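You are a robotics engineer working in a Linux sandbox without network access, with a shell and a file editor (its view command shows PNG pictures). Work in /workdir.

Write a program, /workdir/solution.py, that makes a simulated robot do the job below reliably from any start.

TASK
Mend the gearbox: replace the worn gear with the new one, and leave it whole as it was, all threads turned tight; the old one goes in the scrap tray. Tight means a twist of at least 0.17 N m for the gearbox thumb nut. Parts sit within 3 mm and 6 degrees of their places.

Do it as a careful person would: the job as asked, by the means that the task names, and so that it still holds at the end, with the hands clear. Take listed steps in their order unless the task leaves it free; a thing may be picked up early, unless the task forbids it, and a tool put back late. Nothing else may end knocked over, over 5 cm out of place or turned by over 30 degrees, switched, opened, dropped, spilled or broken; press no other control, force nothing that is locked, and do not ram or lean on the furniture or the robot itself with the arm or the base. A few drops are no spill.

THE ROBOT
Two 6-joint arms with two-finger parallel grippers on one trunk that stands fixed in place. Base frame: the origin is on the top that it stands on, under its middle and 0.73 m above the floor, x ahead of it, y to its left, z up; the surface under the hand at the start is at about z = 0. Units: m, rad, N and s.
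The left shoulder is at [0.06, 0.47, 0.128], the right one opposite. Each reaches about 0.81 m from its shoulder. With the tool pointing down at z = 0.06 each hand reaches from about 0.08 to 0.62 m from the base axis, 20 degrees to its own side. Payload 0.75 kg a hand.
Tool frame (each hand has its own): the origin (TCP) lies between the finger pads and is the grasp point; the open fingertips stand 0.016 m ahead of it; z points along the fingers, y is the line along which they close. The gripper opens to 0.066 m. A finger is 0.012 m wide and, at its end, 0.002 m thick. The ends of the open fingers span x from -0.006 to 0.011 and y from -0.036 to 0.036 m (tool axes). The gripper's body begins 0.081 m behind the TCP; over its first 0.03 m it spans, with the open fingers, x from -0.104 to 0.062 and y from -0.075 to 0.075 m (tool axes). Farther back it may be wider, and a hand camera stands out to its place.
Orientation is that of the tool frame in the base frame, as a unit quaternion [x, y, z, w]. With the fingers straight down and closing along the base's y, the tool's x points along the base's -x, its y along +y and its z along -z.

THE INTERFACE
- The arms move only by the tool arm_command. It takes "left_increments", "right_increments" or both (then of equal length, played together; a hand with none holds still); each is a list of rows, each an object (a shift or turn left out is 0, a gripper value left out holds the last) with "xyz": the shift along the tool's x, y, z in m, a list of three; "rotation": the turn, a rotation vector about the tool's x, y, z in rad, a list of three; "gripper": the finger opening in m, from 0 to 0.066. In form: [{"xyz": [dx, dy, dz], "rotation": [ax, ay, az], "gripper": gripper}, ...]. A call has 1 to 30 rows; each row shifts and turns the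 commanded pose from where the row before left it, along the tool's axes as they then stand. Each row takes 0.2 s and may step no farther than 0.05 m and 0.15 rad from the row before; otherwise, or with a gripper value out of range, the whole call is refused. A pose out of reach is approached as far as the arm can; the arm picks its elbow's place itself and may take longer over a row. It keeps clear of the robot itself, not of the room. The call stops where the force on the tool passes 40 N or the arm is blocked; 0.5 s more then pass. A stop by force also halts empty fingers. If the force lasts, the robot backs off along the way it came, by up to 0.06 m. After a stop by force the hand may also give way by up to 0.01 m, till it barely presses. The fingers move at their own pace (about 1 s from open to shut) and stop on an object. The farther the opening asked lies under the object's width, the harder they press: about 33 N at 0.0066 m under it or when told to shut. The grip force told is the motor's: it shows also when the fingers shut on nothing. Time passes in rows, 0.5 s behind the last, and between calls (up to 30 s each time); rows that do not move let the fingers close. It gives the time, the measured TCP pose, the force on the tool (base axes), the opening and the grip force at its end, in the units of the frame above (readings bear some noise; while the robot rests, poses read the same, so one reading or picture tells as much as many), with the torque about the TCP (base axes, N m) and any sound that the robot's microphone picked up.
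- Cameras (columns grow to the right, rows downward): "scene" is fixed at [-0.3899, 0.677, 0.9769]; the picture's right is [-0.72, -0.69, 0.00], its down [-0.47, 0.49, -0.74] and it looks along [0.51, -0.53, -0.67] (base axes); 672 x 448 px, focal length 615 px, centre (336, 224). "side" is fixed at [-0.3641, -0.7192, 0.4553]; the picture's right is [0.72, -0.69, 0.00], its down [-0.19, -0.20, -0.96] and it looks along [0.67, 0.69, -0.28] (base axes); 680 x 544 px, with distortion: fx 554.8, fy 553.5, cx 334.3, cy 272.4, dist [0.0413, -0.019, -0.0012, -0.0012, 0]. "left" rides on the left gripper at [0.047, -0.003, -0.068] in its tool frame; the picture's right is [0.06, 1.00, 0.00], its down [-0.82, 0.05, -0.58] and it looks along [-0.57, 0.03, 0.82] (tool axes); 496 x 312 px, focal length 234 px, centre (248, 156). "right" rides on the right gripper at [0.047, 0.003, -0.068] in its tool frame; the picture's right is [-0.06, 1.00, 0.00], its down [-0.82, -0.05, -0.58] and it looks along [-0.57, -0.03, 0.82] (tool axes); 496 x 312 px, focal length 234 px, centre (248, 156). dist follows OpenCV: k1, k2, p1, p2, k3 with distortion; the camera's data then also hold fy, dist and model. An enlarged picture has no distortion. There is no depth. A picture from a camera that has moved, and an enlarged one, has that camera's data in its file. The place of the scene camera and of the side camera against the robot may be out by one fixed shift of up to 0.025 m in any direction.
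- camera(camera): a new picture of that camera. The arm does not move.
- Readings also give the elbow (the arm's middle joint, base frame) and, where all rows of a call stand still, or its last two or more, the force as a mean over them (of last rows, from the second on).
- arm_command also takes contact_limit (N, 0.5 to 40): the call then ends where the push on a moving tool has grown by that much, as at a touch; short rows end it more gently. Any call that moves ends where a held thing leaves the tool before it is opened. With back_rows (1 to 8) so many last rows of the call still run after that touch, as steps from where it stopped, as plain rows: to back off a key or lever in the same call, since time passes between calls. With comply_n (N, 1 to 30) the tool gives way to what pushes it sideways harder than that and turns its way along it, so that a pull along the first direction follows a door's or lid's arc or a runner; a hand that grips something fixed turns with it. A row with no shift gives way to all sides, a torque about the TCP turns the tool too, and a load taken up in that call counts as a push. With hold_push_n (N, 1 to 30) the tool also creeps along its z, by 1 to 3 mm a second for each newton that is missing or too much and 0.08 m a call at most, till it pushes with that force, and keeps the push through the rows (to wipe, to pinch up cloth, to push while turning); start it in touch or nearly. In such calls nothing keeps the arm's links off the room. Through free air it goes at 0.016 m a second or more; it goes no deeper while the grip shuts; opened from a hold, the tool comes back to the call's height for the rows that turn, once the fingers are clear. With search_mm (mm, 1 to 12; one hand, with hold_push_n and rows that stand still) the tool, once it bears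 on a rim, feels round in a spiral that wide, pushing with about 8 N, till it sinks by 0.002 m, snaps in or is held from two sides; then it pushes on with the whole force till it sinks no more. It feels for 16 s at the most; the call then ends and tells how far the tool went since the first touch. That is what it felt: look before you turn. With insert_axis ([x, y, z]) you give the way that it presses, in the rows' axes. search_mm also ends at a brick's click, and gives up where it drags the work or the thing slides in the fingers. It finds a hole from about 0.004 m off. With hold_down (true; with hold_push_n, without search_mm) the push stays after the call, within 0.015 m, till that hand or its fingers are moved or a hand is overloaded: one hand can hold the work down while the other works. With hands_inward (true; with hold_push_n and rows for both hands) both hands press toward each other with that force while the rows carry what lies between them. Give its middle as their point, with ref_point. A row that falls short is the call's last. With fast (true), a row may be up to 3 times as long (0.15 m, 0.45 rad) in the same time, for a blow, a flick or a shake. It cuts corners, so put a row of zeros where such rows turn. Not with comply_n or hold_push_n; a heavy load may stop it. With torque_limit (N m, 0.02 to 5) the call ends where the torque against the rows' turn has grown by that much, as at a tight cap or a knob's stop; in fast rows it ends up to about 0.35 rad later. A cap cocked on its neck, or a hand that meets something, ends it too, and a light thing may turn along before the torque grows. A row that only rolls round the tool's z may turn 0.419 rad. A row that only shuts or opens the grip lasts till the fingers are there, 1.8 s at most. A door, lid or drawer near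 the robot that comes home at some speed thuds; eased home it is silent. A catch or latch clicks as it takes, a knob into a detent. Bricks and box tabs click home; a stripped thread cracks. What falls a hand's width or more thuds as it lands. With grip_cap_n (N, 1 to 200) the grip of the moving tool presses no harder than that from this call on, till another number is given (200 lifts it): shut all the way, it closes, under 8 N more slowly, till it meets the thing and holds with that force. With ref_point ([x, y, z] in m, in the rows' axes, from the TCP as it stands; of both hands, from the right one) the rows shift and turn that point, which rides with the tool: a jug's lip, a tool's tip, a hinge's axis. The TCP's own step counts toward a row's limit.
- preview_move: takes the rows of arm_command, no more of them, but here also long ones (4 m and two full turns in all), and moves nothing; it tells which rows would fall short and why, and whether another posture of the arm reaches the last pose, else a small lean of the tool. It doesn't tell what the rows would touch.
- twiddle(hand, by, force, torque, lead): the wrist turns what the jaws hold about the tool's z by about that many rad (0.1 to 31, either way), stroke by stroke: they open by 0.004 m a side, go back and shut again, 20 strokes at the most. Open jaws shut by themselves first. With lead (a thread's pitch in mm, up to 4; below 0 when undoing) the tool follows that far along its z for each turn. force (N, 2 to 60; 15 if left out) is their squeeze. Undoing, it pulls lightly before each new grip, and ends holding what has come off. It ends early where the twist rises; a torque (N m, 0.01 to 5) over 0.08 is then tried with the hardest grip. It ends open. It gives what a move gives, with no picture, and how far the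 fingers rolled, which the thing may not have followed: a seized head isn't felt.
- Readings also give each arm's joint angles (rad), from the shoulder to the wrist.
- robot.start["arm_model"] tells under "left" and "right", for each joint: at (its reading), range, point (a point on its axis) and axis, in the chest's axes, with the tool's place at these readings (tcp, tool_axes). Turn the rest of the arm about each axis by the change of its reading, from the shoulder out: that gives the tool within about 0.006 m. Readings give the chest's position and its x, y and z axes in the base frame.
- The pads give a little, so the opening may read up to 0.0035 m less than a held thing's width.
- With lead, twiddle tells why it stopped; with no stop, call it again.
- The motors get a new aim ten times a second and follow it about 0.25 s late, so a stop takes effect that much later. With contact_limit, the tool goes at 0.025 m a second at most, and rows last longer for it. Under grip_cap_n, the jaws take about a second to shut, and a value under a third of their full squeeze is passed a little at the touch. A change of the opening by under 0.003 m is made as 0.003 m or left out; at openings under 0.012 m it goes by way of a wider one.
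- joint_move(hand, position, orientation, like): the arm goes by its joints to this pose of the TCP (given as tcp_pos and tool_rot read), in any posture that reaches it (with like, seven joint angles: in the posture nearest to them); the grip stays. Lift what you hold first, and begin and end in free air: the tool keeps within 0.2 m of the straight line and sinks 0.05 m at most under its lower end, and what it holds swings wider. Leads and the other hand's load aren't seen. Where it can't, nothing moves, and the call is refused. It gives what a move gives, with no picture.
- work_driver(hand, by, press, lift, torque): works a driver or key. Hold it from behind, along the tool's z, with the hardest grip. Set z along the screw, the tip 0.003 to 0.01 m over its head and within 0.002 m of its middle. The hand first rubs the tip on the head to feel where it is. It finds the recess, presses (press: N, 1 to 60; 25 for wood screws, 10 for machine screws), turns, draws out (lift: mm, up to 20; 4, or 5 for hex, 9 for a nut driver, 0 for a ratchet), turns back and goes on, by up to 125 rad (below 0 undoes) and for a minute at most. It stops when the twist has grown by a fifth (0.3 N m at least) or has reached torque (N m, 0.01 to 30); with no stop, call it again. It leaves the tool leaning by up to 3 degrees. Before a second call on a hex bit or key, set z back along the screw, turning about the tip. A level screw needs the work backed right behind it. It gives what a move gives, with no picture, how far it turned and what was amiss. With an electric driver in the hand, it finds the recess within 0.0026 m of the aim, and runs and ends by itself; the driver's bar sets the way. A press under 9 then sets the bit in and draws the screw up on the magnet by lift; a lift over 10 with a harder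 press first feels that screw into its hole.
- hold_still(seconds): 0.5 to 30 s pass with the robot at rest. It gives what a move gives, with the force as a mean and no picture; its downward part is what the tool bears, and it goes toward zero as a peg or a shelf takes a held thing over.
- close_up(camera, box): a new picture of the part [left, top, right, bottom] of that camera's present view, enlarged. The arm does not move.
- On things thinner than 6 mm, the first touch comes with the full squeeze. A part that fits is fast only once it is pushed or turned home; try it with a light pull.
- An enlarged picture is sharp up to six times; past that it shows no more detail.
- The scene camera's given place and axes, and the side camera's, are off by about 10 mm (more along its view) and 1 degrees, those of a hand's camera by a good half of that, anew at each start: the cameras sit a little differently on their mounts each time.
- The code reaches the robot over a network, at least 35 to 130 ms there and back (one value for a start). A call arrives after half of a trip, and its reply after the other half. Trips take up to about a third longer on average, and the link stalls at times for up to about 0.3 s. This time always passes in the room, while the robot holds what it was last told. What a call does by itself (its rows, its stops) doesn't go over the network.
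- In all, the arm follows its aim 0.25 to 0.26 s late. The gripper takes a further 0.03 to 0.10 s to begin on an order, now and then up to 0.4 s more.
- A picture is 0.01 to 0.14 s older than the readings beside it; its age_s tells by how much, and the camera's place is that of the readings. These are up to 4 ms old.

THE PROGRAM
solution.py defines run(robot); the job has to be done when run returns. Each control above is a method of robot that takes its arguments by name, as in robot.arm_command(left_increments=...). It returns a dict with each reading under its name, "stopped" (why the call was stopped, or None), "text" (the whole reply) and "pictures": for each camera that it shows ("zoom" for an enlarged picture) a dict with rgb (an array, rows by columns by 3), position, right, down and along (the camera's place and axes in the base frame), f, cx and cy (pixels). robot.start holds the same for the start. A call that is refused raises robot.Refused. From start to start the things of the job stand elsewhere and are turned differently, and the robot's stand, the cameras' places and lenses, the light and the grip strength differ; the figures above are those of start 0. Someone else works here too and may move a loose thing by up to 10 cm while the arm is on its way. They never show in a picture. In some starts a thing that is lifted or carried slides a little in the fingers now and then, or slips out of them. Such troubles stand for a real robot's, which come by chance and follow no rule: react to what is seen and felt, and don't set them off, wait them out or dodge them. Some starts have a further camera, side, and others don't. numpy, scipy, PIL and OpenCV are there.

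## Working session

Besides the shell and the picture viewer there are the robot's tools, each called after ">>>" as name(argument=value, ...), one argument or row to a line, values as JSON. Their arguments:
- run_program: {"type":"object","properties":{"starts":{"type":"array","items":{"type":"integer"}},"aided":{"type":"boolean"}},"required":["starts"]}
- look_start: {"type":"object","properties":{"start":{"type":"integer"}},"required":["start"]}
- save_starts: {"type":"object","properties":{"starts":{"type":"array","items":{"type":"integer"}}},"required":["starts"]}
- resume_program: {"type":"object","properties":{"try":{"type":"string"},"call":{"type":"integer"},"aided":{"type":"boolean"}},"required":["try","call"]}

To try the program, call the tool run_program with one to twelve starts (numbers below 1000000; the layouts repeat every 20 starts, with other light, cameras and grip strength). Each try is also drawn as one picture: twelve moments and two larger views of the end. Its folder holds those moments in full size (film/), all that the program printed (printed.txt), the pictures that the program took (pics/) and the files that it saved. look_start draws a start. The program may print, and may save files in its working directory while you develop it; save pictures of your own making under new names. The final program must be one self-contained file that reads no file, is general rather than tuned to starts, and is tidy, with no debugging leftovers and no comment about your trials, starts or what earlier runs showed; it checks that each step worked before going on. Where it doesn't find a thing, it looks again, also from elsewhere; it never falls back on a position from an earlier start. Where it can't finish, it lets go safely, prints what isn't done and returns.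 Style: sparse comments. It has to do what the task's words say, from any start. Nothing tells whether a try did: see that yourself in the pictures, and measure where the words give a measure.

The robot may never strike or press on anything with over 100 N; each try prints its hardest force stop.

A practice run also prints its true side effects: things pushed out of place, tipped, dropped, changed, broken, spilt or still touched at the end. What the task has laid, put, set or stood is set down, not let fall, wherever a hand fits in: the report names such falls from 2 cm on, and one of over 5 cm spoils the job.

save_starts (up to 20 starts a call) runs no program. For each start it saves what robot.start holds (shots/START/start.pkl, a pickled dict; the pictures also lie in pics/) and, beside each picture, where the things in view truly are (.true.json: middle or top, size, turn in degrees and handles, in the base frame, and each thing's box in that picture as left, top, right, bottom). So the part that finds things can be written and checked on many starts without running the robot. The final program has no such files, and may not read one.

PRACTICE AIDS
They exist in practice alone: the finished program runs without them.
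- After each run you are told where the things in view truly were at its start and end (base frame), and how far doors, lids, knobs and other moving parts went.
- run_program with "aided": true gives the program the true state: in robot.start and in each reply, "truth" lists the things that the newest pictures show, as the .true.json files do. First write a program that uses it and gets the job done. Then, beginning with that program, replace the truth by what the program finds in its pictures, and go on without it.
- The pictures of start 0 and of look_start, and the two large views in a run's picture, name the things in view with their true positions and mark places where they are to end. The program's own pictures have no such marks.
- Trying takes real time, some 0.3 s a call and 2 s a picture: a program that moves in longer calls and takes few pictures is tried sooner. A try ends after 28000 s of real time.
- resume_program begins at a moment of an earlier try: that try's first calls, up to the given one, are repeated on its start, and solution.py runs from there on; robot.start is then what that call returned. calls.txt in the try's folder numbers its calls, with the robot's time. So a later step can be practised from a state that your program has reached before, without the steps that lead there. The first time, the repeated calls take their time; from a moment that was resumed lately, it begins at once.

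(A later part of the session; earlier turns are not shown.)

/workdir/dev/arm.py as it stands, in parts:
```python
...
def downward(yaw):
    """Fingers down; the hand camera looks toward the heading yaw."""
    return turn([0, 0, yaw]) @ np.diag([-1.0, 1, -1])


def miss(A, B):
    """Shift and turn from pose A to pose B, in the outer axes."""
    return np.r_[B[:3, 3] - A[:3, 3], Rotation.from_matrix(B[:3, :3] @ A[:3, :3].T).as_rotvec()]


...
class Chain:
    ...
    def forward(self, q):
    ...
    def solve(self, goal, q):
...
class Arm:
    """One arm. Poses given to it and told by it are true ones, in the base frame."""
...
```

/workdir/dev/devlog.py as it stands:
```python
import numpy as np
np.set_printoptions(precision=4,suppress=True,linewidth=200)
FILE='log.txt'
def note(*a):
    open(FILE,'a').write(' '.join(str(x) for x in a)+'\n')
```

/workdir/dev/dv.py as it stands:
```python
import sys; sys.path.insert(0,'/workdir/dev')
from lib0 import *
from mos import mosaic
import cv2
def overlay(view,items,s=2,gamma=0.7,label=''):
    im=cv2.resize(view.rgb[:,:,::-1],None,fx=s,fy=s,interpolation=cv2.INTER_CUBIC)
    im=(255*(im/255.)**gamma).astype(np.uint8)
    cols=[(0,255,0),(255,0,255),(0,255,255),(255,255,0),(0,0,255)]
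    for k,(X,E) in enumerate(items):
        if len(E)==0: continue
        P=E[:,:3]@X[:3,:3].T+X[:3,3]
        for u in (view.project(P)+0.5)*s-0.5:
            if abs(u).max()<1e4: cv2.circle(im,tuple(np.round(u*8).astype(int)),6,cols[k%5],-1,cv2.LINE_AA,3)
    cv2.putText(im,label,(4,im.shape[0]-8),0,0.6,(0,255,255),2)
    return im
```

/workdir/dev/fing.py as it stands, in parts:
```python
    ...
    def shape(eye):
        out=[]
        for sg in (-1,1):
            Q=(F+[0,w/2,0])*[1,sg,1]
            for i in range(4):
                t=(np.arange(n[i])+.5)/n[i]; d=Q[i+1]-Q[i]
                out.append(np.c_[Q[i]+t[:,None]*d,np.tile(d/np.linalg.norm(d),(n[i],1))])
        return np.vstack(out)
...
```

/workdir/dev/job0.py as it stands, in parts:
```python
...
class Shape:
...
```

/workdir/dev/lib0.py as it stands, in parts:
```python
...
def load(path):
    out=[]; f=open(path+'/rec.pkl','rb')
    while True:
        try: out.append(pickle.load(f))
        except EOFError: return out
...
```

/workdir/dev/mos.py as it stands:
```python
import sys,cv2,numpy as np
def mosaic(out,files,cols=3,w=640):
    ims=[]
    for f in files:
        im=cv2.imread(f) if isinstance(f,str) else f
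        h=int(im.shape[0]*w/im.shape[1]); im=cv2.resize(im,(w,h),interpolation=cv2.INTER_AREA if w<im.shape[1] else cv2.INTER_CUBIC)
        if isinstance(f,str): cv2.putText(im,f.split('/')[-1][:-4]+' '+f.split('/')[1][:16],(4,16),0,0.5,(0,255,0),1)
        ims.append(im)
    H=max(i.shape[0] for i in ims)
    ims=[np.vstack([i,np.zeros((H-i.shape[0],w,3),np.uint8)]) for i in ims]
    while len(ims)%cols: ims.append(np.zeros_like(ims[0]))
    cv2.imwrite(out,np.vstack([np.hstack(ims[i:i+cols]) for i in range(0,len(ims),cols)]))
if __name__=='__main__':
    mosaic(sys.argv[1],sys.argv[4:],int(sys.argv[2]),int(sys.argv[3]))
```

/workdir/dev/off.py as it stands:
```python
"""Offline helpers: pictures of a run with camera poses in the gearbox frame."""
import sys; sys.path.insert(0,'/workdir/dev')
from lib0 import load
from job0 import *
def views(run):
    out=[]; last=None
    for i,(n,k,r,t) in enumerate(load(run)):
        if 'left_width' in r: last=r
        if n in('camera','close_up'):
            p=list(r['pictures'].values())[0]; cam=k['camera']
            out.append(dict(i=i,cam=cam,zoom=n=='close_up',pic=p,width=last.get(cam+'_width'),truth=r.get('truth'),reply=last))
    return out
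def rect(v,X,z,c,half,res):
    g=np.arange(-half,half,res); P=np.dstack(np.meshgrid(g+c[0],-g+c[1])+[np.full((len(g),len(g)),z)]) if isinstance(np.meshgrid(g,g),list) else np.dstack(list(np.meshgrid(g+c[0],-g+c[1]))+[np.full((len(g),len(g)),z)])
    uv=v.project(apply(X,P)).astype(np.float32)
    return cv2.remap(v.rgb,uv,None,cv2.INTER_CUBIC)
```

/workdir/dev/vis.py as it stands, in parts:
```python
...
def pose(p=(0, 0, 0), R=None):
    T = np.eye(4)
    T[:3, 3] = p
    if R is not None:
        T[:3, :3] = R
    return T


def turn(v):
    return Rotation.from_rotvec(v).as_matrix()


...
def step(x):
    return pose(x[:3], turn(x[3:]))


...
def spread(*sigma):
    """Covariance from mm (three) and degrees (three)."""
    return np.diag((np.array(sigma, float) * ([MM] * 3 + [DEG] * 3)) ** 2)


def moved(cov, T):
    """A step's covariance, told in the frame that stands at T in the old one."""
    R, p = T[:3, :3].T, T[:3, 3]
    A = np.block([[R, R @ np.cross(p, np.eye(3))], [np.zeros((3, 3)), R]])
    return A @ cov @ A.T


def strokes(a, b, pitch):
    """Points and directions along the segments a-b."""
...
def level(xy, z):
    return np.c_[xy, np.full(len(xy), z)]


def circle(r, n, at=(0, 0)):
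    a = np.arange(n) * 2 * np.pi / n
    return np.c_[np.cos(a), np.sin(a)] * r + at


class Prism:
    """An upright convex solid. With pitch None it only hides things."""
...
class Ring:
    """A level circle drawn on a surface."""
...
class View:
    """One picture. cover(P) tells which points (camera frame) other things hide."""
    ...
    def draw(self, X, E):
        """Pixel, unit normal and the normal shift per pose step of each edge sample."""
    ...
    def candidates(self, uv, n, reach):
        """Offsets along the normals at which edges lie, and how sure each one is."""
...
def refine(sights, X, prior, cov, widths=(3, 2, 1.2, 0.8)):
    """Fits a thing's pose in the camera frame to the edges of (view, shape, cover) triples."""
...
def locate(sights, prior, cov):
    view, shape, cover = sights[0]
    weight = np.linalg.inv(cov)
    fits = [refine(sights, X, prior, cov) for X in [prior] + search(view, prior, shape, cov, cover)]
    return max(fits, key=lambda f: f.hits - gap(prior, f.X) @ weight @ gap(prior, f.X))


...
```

View /workdir/view/m.png

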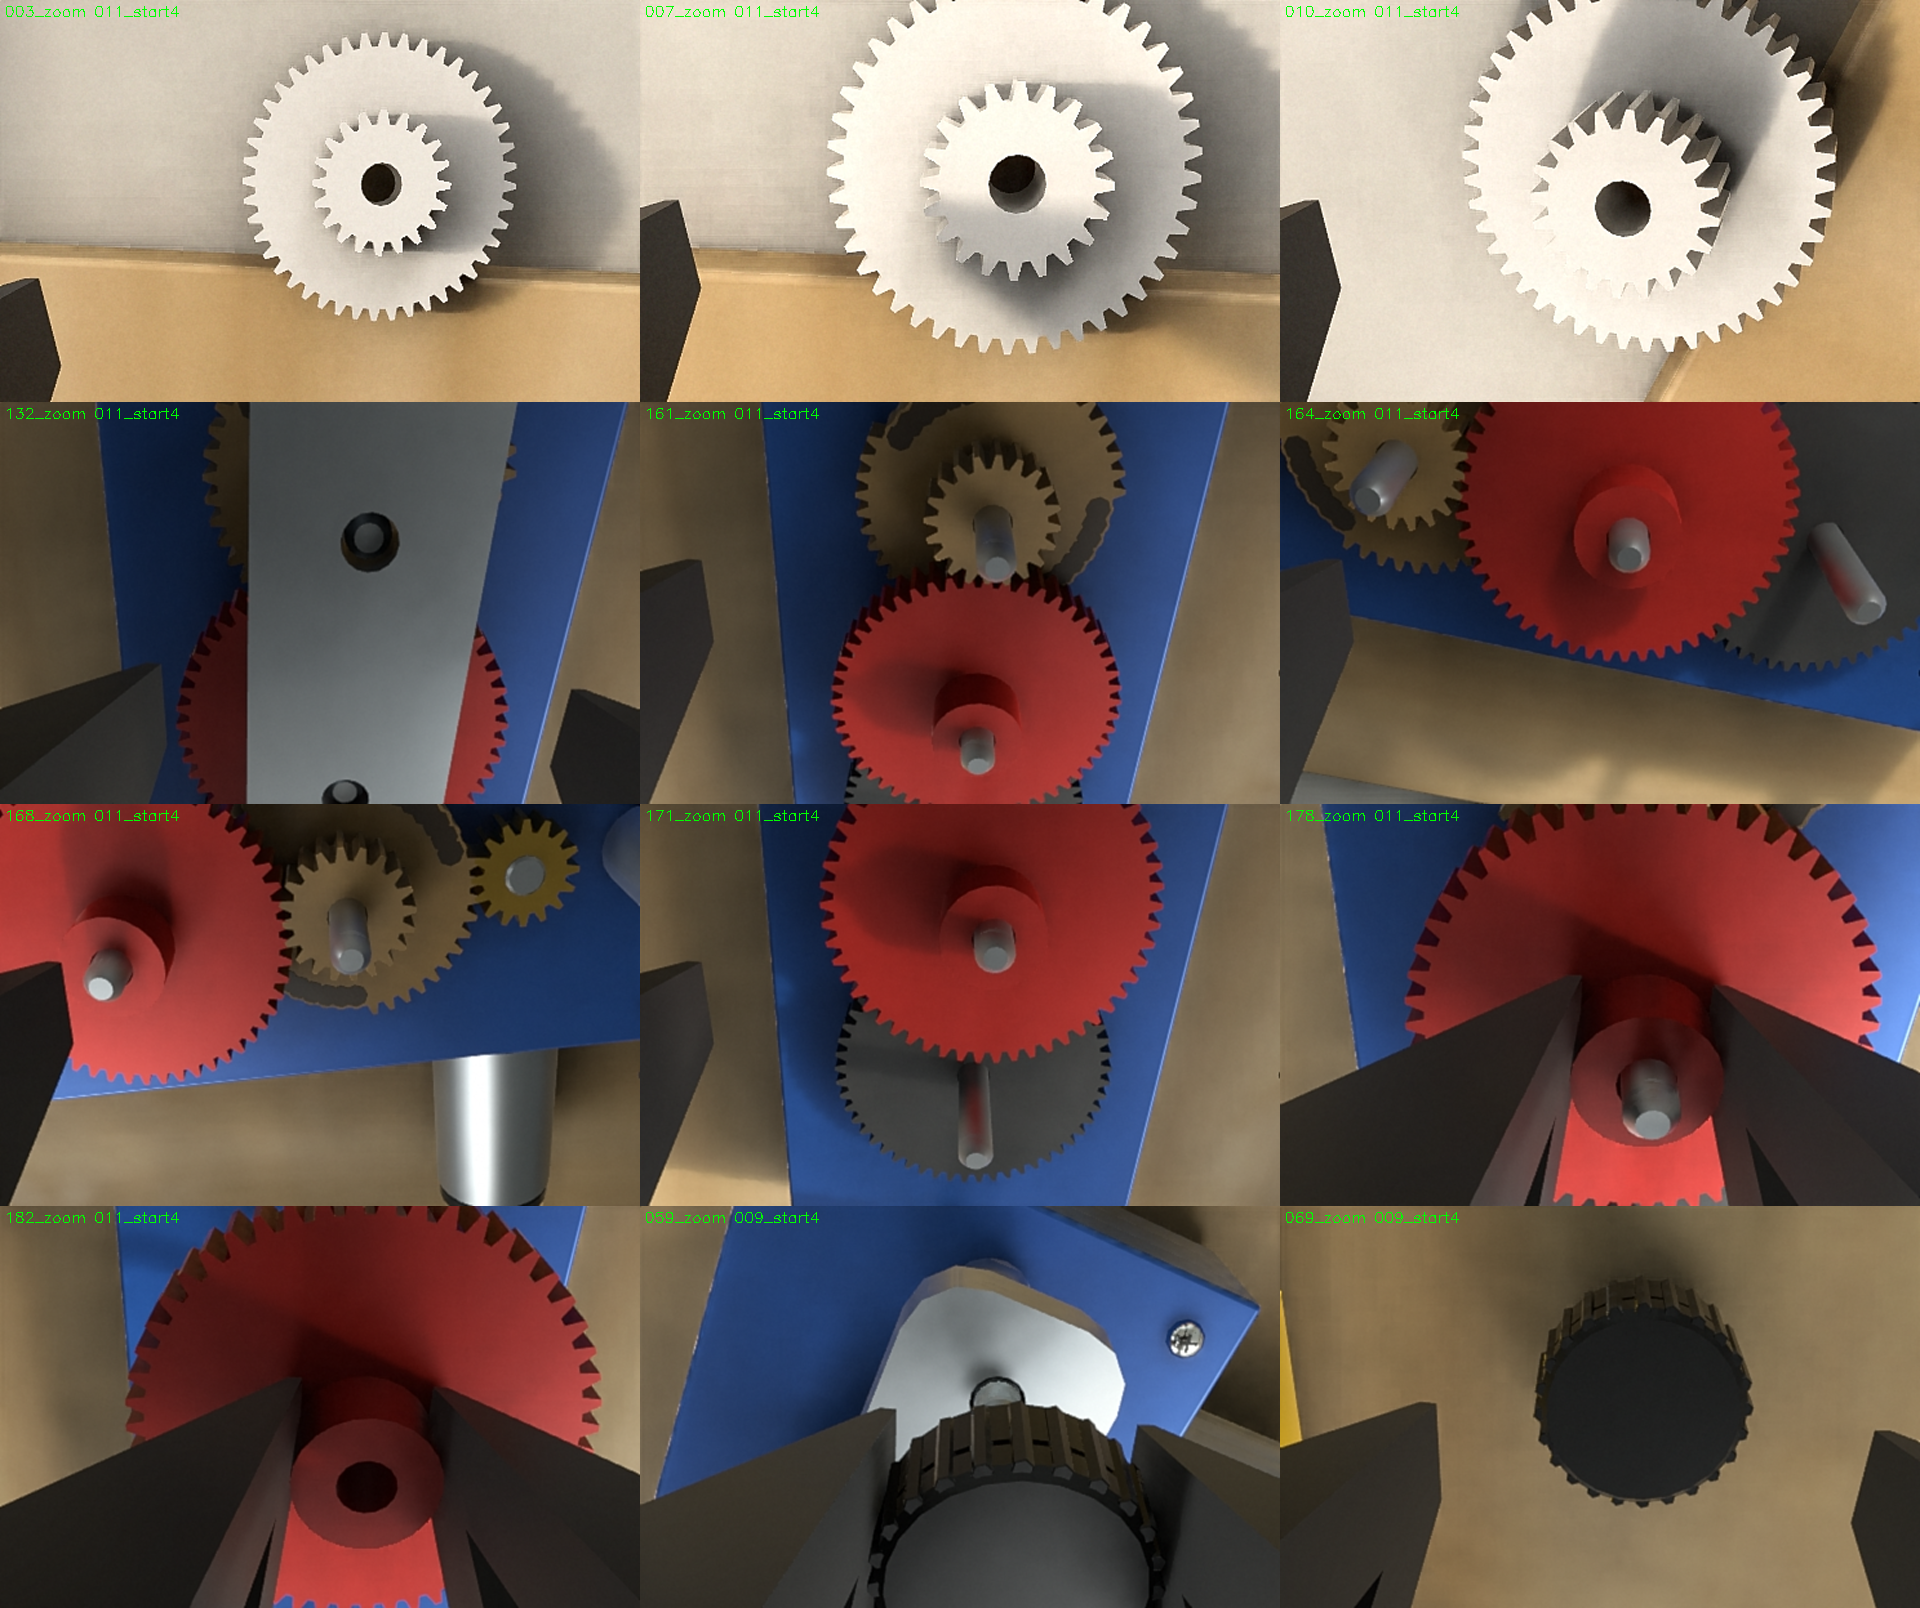

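```bash
cd /workdir; ls runs/009_start4/pics runs/012_start4/pics runs/010_start4/pics| grep zoom.png | tr '\n' ' '; python3 - <<'E'
import cv2,numpy as np,glob,sys
sys.path.insert(0,'dev')
from mos import mosaic
fs=sorted(glob.glob('runs/009_start4/pics/*zoom.png'))+sorted(glob.glob('runs/012_start4/pics/*zoom.png'))
print(len(fs))
ims=[(255*(cv2.imread(f)/255.)**.5).astype(np.uint8) for f in fs[-6:]]
mosaic('view/m.png',ims,2,960)
print(fs[-6:])
E
```

```text
059_zoom.png 069_zoom.png 189_zoom.png 198_zoom.png 201_zoom.png 205_zoom.png 240_zoom.png 243_zoom.png 246_zoom.png 251_zoom.png 254_zoom.png 257_zoom.png 258_zoom.png 208_zoom.png 3
['runs/009_start4/pics/059_zoom.png', 'runs/009_start4/pics/069_zoom.png', 'runs/012_start4/pics/208_zoom.png']
```

View /workdir/view/m.png

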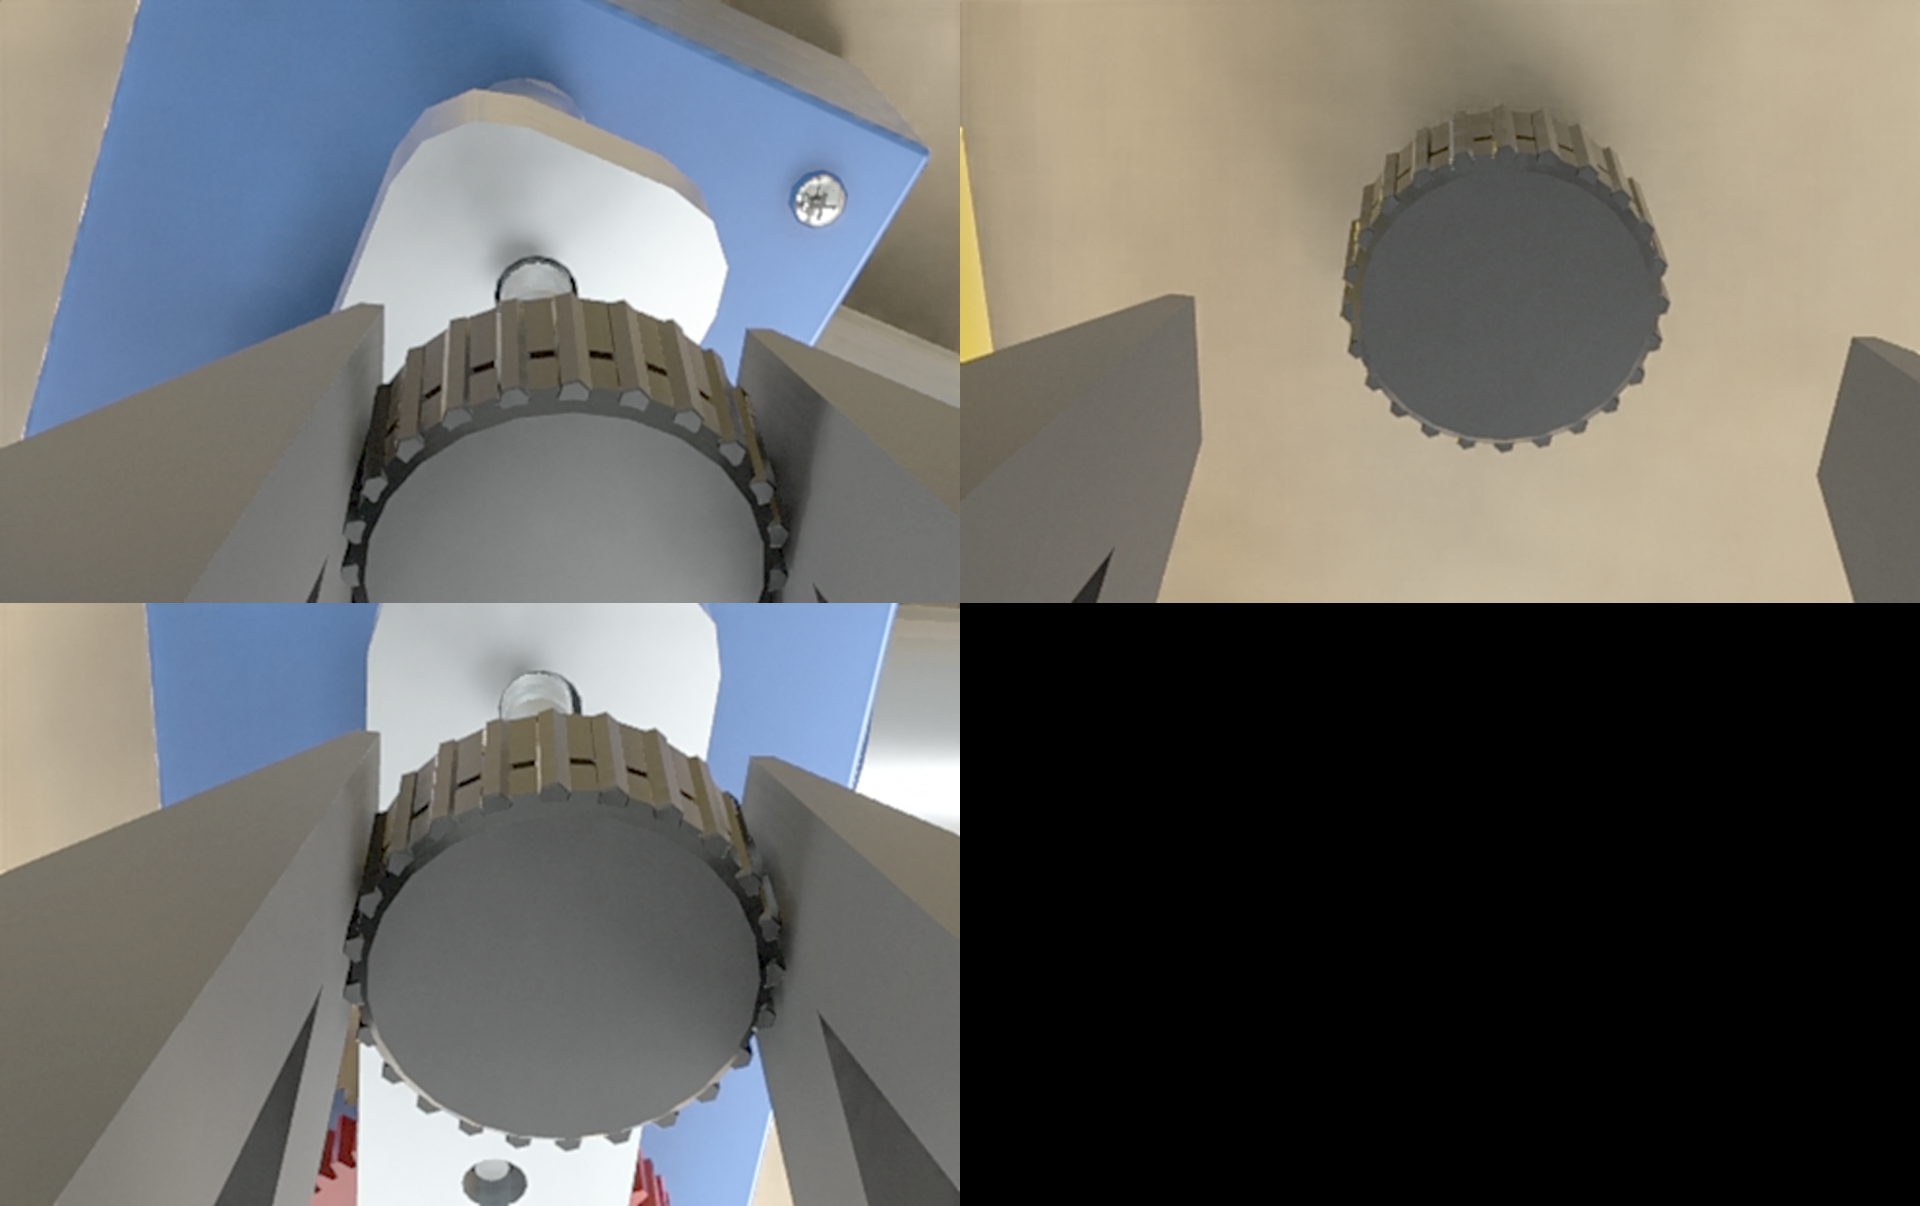

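```bash
cd /workdir; cat > dev/cogfit.py <<'E'
import sys; sys.path.insert(0,'/workdir/dev')
from off import *
from dv import overlay, mosaic
def teeth(n,z,a=.13,b=.36,add=1,ded=1.25,ph=0):
    r=n/2*MM; an=(np.arange(n)[:,None]+[-b,-a,a,b]).ravel()*2*np.pi/n+ph
    P=level(np.c_[np.cos(an),np.sin(an)]*np.tile([r-ded*MM,r+add*MM,r+add*MM,r-ded*MM],n)[:,None],z)
    return strokes(P,np.roll(P,-1,0),1.)
V=views('/workdir/runs/011_start4')
Z={v['i']:v for v in V}
out=[]
for i in (3,7,10):
    v=View(Z[i]['pic']); t=[o for o in Z[i]['truth'] if o['name']=='new gear'][0]
    small=dict(Z[i]['pic']); k=5; small['rgb']=cv2.resize(small['rgb'],None,fx=1/k,fy=1/k,interpolation=cv2.INTER_AREA); s=small['rgb'].shape[1]/v.size[0]
    small['rgb']=cv2.resize(Z[i]['pic']['rgb'][:310,:495],None,fx=1/k,fy=1/k,interpolation=cv2.INTER_AREA)
    for key in('f','cx','cy'): small[key]/=k
    sv=View(small)
    X=inv(v.told)@pose(np.array(t['centre'])-[0,0.002,.009],turn([14*DEG,0,0]))
    coarse=Shape([Prism(circle(.022,32),0,.009,foot=False),Prism(circle(.010,24),.009,.019),Ring(.0033,.019,n=12)])
    f=locate([(sv,coarse,None)],X,spread(6,6,6,6,6,.1))
    best=None
    for ph in range(4):
        X0=f.X@step(np.array([0,0,0,0,0,ph/4*2*np.pi/44]))
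        E=np.vstack([teeth(44,.009),Ring(.0033,.019,n=24).samples])
        g=refine([(v,lambda e:E,None)],X0,X0,spread(1,1,2,3,3,2),widths=(5,3,2,1.2,.8))
        if best is None or g.hits>best.hits: best=g
    print(i,f.share,best.share,np.round(gap(f.X,best.X)/U,2))
    from scipy.optimize import minimize
    def resid(E,X):
        uv,n,J=v.draw(X,E); D,W=v.candidates(uv,n,4); j=np.argmax(W*np.exp(-.5*(D/2)**2),1); r=np.arange(len(D))
        return D[r,j]/np.linalg.norm(J[:,:3],axis=1)*1e3, W[r,j]
    E=teeth(44,.009); d,w=resid(E,best.X)
    uv,n,J=v.draw(best.X,E)
    for k,name in enumerate(['flank1','tip','flank2','root']):
        m=(np.arange(len(E))%4==k)&(w>.5); print('  ',name,m.sum(),np.round(np.median(d[m]),3),np.round(d[m].std(),3))
    d,w=resid(Ring(.0033,.019,n=24).samples,best.X); print('   bore',np.round(d[w>.5],2))
    sc=[(resid(teeth(20,.019,ph=p*DEG),best.X)) for p in np.arange(0,18,.5)]
    s=[(w*np.exp(-(d/.15)**2)).sum() for d,w in sc]; p=np.argmax(s)*.5; print('  pinion phase',p,max(s))
    d,w=sc[np.argmax(s)]; print('   ',[np.round(np.median(d[k::4][w[k::4]>.5]),2) for k in range(4)])
    out.append(overlay(v,[(best.X,E),(best.X,Ring(.0033,.019,n=24).samples),(best.X,teeth(20,.019,ph=p*DEG))],gamma=1.5))
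mosaic('/workdir/view/m.png',out,2,992)
E
python3 dev/cogfit.py
```

```text
3 0.6421334593145599 0.8485316280822619 [ 0.39 -0.38  3.84 -1.53 -1.26  4.03]
   flank1 44 -0.01 0.015
   tip 44 -0.055 0.02
   flank2 44 -0.013 0.016
   root 44 0.097 0.021
   bore [-0.14 -0.15 -0.14 -0.17 -0.17 -0.07 -0.12 -0.14 -0.1  -0.14 -0.12 -0.14 -0.12 -0.14 -0.12 -0.12 -0.15 -0.15 -0.15 -0.16 -0.14 -0.14 -0.14 -0.14]
  pinion phase 10.0 49.95756340833917
    [np.float64(0.0), np.float64(-0.09), np.float64(-0.04), np.float64(0.1)]Traceback (most recent call last):
  File "/workdir/dev/cogfit.py", line 12, in <module>
    v=View(Z[i]['pic']); t=[o for o in Z[i]['truth'] if o['name']=='new gear'][0]
           ~^^^
KeyError: 7
```

View /workdir/view/m.png

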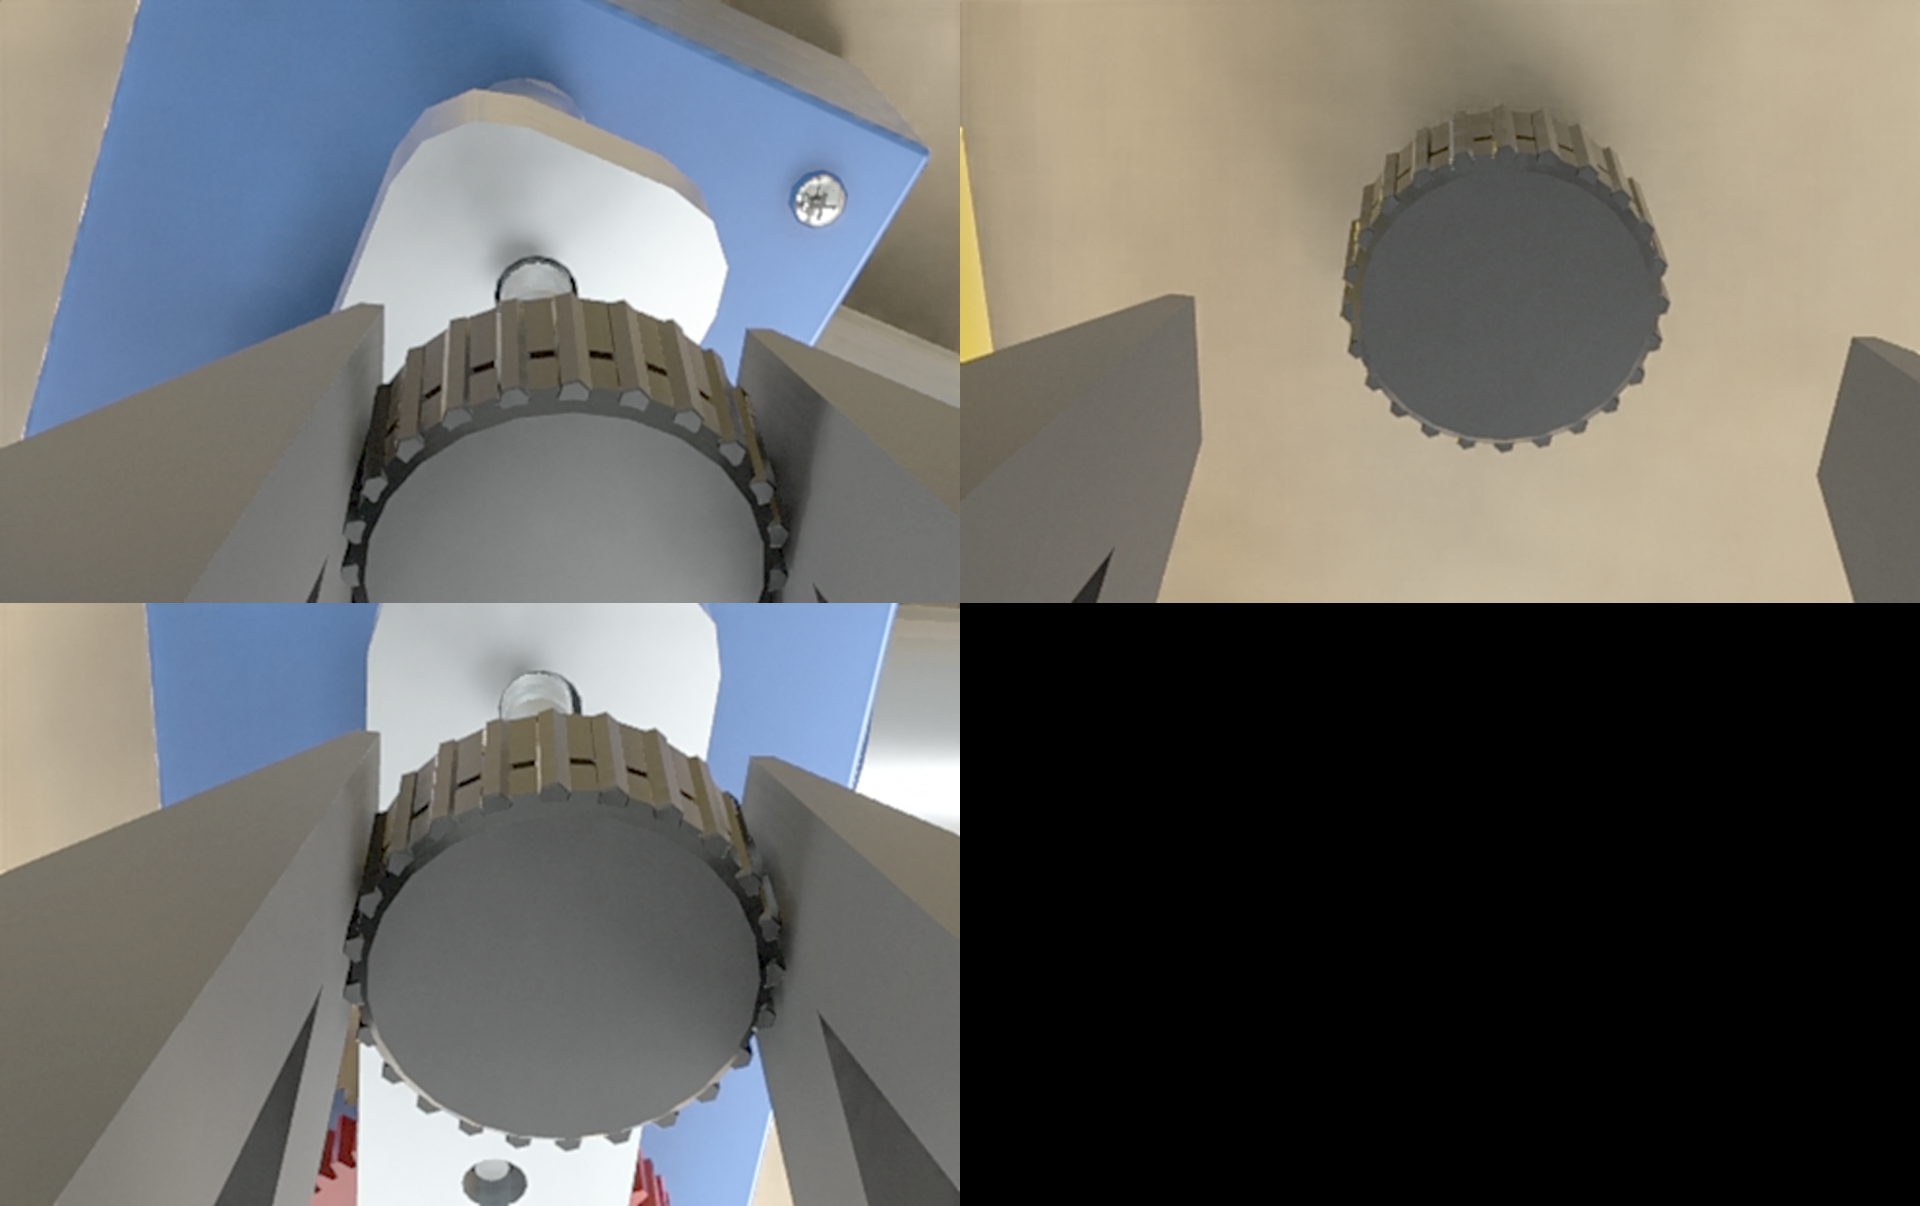

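```bash
cd /workdir; sed -i 's/^for i in (3,7,10):/for i in [v["i"] for v in V if v["zoom"]][:3]:/' dev/cogfit.py; cat >> dev/cogfit.py <<'E'
import pickle
for a,b,X in pickle.load(open('/workdir/dev/gearviews.pkl','rb')):
    vs=[View(p['pic'] if 'pic' in p else p) for p in (a,b)]; v=max(vs,key=lambda v:v.f)
    for n,y,z in ((52,0,.062),(44,.036,.052),(20,.036,.062),(52,-.036,.052)):
        best=None
        for ph in range(4):
            X0=X@pose((0,y,0),turn([0,0,ph/4*2*np.pi/n])); E=teeth(n,z)
            g=refine([(v,lambda e:E,None)],X0,X0,moved(spread(.5,.5,1,.3,.3,3),pose((0,0,-z))),widths=(4,3,2,1.2,.8))
            if best is None or g.hits>best.hits: best=g
        P=inv(X)@best.X@pose((0,0,z))
        print(n,round(best.share,2),int(best.hits),np.round(P[:3,3]*1e3,2),np.round(Rotation.from_matrix(P[:3,:3]).as_rotvec()/DEG,2))
    print()
E
python3 dev/cogfit.py
```

```text
3 0.6421334593145599 0.8485316280822619 [ 0.39 -0.38  3.84 -1.53 -1.26  4.03]
   flank1 44 -0.01 0.015
   tip 44 -0.055 0.02
   flank2 44 -0.013 0.016
   root 44 0.097 0.021
   bore [-0.14 -0.15 -0.14 -0.17 -0.17 -0.07 -0.12 -0.14 -0.1  -0.14 -0.12 -0.14 -0.12 -0.14 -0.12 -0.12 -0.15 -0.15 -0.15 -0.16 -0.14 -0.14 -0.14 -0.14]
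  pinion phase 10.0 49.95756340833917
    [np.float64(0.0), np.float64(-0.09), np.float64(-0.04), np.float64(0.1)]
6 0.2712008837948874 0.7426865663812696 [ 0.25 -0.78  2.83 -1.32 -1.1   3.69]
   flank1 37 -0.013 0.059
   tip 35 -0.062 0.027
   flank2 37 0.005 0.029
   root 38 0.096 0.026
   bore [-0.11 -0.12 -0.06 -0.11 -0.1  -0.06 -0.09 -0.09 -0.06 -0.09 -0.1  -0.08 -0.11 -0.12 -0.1  -0.14 -0.14 -0.12 -0.15 -0.16 -0.12 -0.15 -0.14 -0.1 ]
  pinion phase 10.0 48.520476069817406
    [np.float64(0.01), np.float64(-0.07), np.float64(-0.05), np.float64(0.11)]
9 0.277758415851877 0.34168608153743457 [-0.39  0.43  1.53  4.26  8.53  2.02]
   flank1 29 0.0 0.176
   tip 26 -0.024 0.209
   flank2 33 -0.004 0.24
   root 26 0.12 0.197
   bore [-0.08  0.   -0.49 -0.61 -0.13  0.44  0.18]
  pinion phase 2.0 8.754523287398289
    [np.float64(-0.09), np.float64(0.28), np.float64(0.04), np.float64(0.18)]
52 0.84 146 [-0.13  0.39 62.3 ] [-0.27 -0.08  6.94]
44 0.39 51 [-0.11 36.19 52.08] [-0.02 -0.08 -0.02]
20 0.79 63 [-0.18 36.36 62.37] [-0.05  0.   18.01]
52 0.18 16 [ -0.08 -35.79  52.18] [-0.01  0.    6.83]

52 0.83 124 [ 0.16  0.13 63.29] [-0.11 -0.11  0.12]
44 0.31 28 [-0.1  36.18 52.63] [ 0.04 -0.02  8.6 ]
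20 0.7 46 [ 0.03 36.06 63.05] [0.01 0.   0.17]
52 0.34 40 [  0.12 -36.05  52.81] [-0.04  0.02  0.13]

52 0.71 84 [-0.01  0.15 62.46] [-0.05 -0.01  0.04]
44 0.37 47 [-0.1  36.16 52.34] [-0.05 -0.04 -0.14]
20 0.69 55 [-0.18 36.07 62.74] [-0.02 -0.01  0.07]
52 0.04 2 [  0.04 -35.45  51.34] [-0.03 -0.01 -0.46]

52 0.86 126 [-0.14  0.43 62.22] [-0.25 -0.05  6.92]
44 0.0 0 [-0. 36. 52.] [0.   0.   2.02]
20 0.0 0 [-0. 36. 62.] [0. 0. 0.]
52 0.47 97 [ -0.07 -35.69  52.26] [-0.02 -0.11 -0.04]
```

```bash
cd /workdir; grep -h STOP runs/*/log.txt | sort | uniq -c; grep -E "^(tight|slow|turned|down|NUT)" runs/012_start4/log.txt | cut -c1-170; python3 - <<'E'
import sys; sys.path.insert(0,'dev')
import pickle
from arm import *
class R: pass
r=R(); r.start=pickle.load(open('shots/4/start.pkl','rb'))
a=Arm(r,'left'); print(a.chain.range, a.shoulder, a.q)
for z in (.02,.06,.1,.135,.17,.2,.25,.3):
    ok=[]
    q=a.q
    for d in np.arange(.1,.7,.005):
        g=pose((.06+d*.3,.47-d*np.sqrt(1-.09),z),downward(-np.pi/2))
        q=a.chain.solve(g,a.chain.solve(g,a.q))
        if np.abs(miss(a.chain.forward(q)[0],g)).max()<1e-4: ok.append(d); last=q
    print(z,round(min(ok),3),round(max(ok),3),np.round(last,2))
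E
```

```text
      1     STOP stopped in row 1 (right hand): the force on the tool passed its limit at 41 N (the readings are from after the stop); the commanded pose is now the measured one
      1     STOP stopped in row 18 (right hand): the force on the tool passed its limit at 41 N (the readings are from after the stop); the commanded pose is now the measured one
      1     STOP stopped in row 22 (right hand): the force on the tool passed its limit at 47 N (the readings are from after the stop); the commanded pose is now the measured one
      1     STOP stopped in row 3 (left hand): the torque grew by the amount asked; the commanded pose is now the measured one
      1     STOP stopped in row 6 (left hand): the force on the tool passed its limit at 51 N (the readings are from after the stop); the commanded pose is now the measured one
      1     STOP stopped in row 7 (left hand): the held thing left the tool; the commanded pose is now the measured one
down 0.087 [-0.53 88.41 86.67] [ 1.  -0.5  4.7]
down 0.084 [-0.51 88.23 86.66] [0.  1.9 4. ]
NUT [-0.45 88.4  86.37] guess 6.0 0.54 [([0.175, 0.122, 0.095], 57.0, 0, [0.087, 0.104]), ([0.264, -0.101, 0.018], -88.0, 0, [0.009, 0.026])]
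turned 0 304.1 0.0225 [ -0.35  87.64 104.62] [ 0.4  0.1 -1.8] [0.21, 0.01, 0.02] -2.880482612153248
NUT [-0.24 87.95 86.02] guess 5.08 0.5 [([0.175, 0.122, 0.095], 86.0, 0, [0.086, 0.103]), ([0.264, -0.101, 0.018], -88.0, 0, [0.009, 0.026])]
turned 1 313.1 0.0228 [ -0.45  88.11 103.86] [-0.2 -1.1  0.1] [0.17, 0.03, 0.03] -2.880370568640546
NUT [-0.27 87.99 85.09] guess 4.1 0.49 [([0.175, 0.122, 0.094], 117.0, 0, [0.085, 0.102]), ([0.264, -0.101, 0.018], -88.0, 0, [0.009, 0.026])]
turned 2 323.5 0.023 [ -0.21  87.69 103.38] [ 0.3 -1.8  0. ] [0.25, -0.06, 0.02] -2.881777427751786
NUT [-0.16 87.96 84.23] guess 3.17 0.49 [([0.175, 0.122, 0.093], 145.0, 0, [0.084, 0.101]), ([0.264, -0.101, 0.018], -88.0, 0, [0.009, 0.026])]
turned 3 332.5 0.023 [  0.26  87.9  102.91] [ 0.  -1.9 -0.6] [0.28, -0.21, -0.01] -2.8828543236363373
NUT [-0.26 88.07 83.28] guess 2.31 0.47 [([0.175, 0.123, 0.092], 173.0, 0, [0.083, 0.1]), ([0.264, -0.101, 0.018], -88.0, 0, [0.009, 0.026])]
turned 4 344.3 0.0228 [ -0.06  88.01 101.28] [ 0.6 -3.1  0.4] [0.31, 0.01, 0.03] -2.8775659981324417
NUT [-0.18 88.03 82.47] guess 1.36 0.47 [([0.175, 0.123, 0.091], -159.0, 0, [0.082, 0.099]), ([0.264, -0.101, 0.018], -88.0, 0, [0.009, 0.026])]
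turned 5 354.3 0.0223 [ -0.14  88.12 100.78] [-0.6 -0.1 -2.1] [-0.03, -0.18, 0.03] -2.8895104717643343
NUT [-0.16 87.98 81.44] guess 0.55 0.44 [([0.175, 0.123, 0.09], -131.0, 0, [0.081, 0.098]), ([0.264, -0.101, 0.018], -88.0, 0, [0.009, 0.026])]
slow 372.9 -0.32607236604233475 [0.04, -0.05, -0.16] stopped in row 3 (left hand): the torque grew by the amount asked; the commanded pose is now the measured one
tight 0 aim -0.3461 q -0.3234 [0.09, -0.08, 0.05] [-0.5 -1.   0.2] 0.0225
tight 1 aim -0.3661 q -0.3413 [0.06, -0.12, 0.12] [-0.7 -1.2 -0.7] 0.0223
tight 2 aim -0.3861 q -0.3599 [0.04, -0.12, 0.12] [-0.3  0.2  0.5] 0.0223
tight 3 aim -0.4061 q -0.3817 [0.04, -0.16, 0.19] [-0.4 -0.8 -1.1] 0.0223
tight 4 aim -0.4261 q -0.4008 [0.04, -0.04, 0.12] [ 0.2 -1.1  0. ] 0.0223
tight 5 aim -0.4461 q -0.4191 [0.04, 0.0, 0.15] [ 0.5 -0.2 -0.9] 0.0221
tight 6 aim -0.4661 q -0.4426 [0.01, -0.01, 0.18] [ 0.9  0.9 -0.3] 0.0221
tight 7 aim -0.4861 q -0.4593 [-0.01, -0.07, 0.16] [-0.1 -0.1  0.7] 0.0221
tight 8 aim -0.5061 q -0.4806 [-0.03, -0.05, 0.18] [-1.  0.  0.] 0.0221
tight 9 aim -0.5261 q -0.492 [-0.1, -0.08, 0.21] [-0.7  1.8 -0.6] 0.0221
tight 10 aim -0.5461 q -0.5212 [-0.15, -0.07, 0.17] [-0.3  0.9 -0.3] 0.0221
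tight 11 aim -0.5661 q -0.5358 [-0.05, 0.01, 0.19] [-0.1  1.2  0. ] 0.0221
tight 12 aim -0.5861 q -0.5541 [-0.13, -0.15, 0.22] [-1.   2.  -0.3] 0.0221
tight 13 aim -0.6061 q -0.5743 [-0.18, -0.04, 0.22] [0.2 2.2 0.1] 0.0221
[[-3.0543  3.0543]
 [-1.8151  1.2217]
 [ 0.0349  3.1067]
 [-3.0543  3.0543]
 [-1.8326  2.1991]
 [-3.0543  3.0543]] [0.06   0.4699 0.1281] [ 0.1844 -0.2917  1.648  -0.0003  1.7944  0.1855]
0.02 0.1 0.595 [ 1.27  1.11  0.42 -0.    1.61 -0.31]
0.06 0.1 0.59 [ 1.27  1.09  0.33 -0.    1.72 -0.31]
0.1 0.1 0.58 [ 1.27  1.03  0.31 -0.    1.8  -0.31]
0.135 0.1 0.565 [ 1.27  0.91  0.43 -0.    1.8  -0.31]
0.17 0.1 0.555 [ 1.27  0.92  0.28 -0.    1.94 -0.31]
0.2 0.1 0.54 [ 1.27  0.84  0.33 -0.    1.97 -0.31]
0.25 0.1 0.51 [ 1.27  0.71  0.39 -0.    2.04 -0.31]
0.3 0.1 0.475 [ 1.27  0.62  0.39 -0.    2.14 -0.31]
```

```bash
cd /workdir; grep -l "left the tool" runs/*/log.txt; grep -B8 -A6 "left the tool" $(grep -l "left the tool" runs/*/log.txt) | grep -v -E "went|settle" | cut -c1-220; python3 - <<'E'
import sys; sys.path.insert(0,'dev')
from lib0 import load
R=load('runs/012_start4')
for n,k,r,t in R:
    if r.get('stopped'): print(r['text']); print([x for x in r])
E
```

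```text
runs/007_start4/log.txt
9.399999999999999 [([0.17, 0.128, 0.092], -179.0, [0.084, 0.101]), ([0.175, -0.048, 0.089], -89.0, [0.081, 0.098])]
closed 4.400000000000006 0.023 33.0 [-0.0076  0.0952  0.1098] [-0.5  3.  -0.5]
turned 3 8.200000000000003 0.0225 [-0.0068  0.0965  0.1118] dz 0.00195613939142808 [-0.4  3.1 -8.2] [-0.24, 0.21, -0.04] 2.8984365887397328
9.400000000000006 [([0.169, 0.129, 0.093], 151.0, [0.085, 0.102]), ([0.175, -0.047, 0.089], -88.0, [0.081, 0.098])]
closed 4.3999999999999915 0.0225 33.0 [-0.0091  0.096   0.1123] [1.1 0.4 1.4]
turned 4 8.099999999999994 0.0225 [-0.0097  0.0974  0.1144] dz 0.0020503613123808856 [-1.7  3.1 -8.5] [-0.16, 0.12, -0.04] 2.897393472885367
9.299999999999997 [([0.166, 0.13, 0.094], 119.0, [0.086, 0.103]), ([0.175, -0.046, 0.089], -87.0, [0.081, 0.098])]
closed 4.400000000000006 0.0225 32.9 [-0.0119  0.0968  0.1154] [0.7 2.1 0.5]
    STOP stopped in row 7 (left hand): the held thing left the tool; the commanded pose is now the measured one
turned 5 6.099999999999994 0.0 [-0.0123  0.0931  0.1193] dz 0.003964564074945637 [ 1.7 -0.7 -2.7] [0.01, 0.03, 0.03] -0.9497855833670987
[{'name': 'gearbox thumb nut', 'centre': [0.165, 0.132, 0.094], 'size': [0.024, 0.024, 0.017], 'yaw': -177.0, 'tilt': 0, 'foot_top_z': [0.086, 0.103]}, {'name': 'gearbox thumb nut', 'centre': [0.174, -0.044, 0.089], 'siz
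clock: 372.9
left_tcp_pos: [0.172, 0.1256, 0.1011]
left_tool_rot: [0.692, 0.721, -0.022, -0.015]
left_contact_force: [-0.4, -0.4, 1.0]
left_moment: [0.04, -0.05, -0.16]
left_width: 0.0225
left_finger_force: 33.3
left_joint angles: [1.227, 0.098, 0.0, 1.883, 0.056, 1.168, -0.326]
left_elbow: [0.0901, 0.3859, 0.421]
right_tcp_pos: [0.2632, -0.3213, 0.2269]
right_tool_rot: [-0.458, 0.889, 0.017, -0.005]
right_contact_force: [0.3, -0.9, -0.2]
right_moment: [0.0, -0.01, 0.01]
right_width: 0.0398
right_finger_force: 0.1
right_joint angles: [0.604, -0.349, 0.0, 1.932, 0.035, 1.566, -0.349]
right_elbow: [0.0219, -0.497, 0.43]
left joints allow a turn about the tool's z of: [2.618, -3.316]
chest position: [0.0, -0.0001, 0.1281]
chest axes: [[1.0, 0.0, 0.0], [0.0, 1.0, 0.0], [0.0, 0.0, 1.0]]
stopped in row 3 (left hand): the torque grew by the amount asked; the commanded pose is now the measured one
['stopped', 'text', 'clock', 'left_tcp_pos', 'left_tool_rot', 'left_contact_force', 'left_moment', 'left_width', 'left_finger_force', 'left_joint angles', 'left_elbow', 'right_tcp_pos', 'right_tool_rot', 'right_contact_force', 'right_moment', 'right_width', 'right_finger_force', 'right_joint angles', 'right_elbow', "left joints allow a turn about the tool's z of", 'chest position', 'chest axes', 'stopped in row 3 (left hand)', 'truth', 'pictures']
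```

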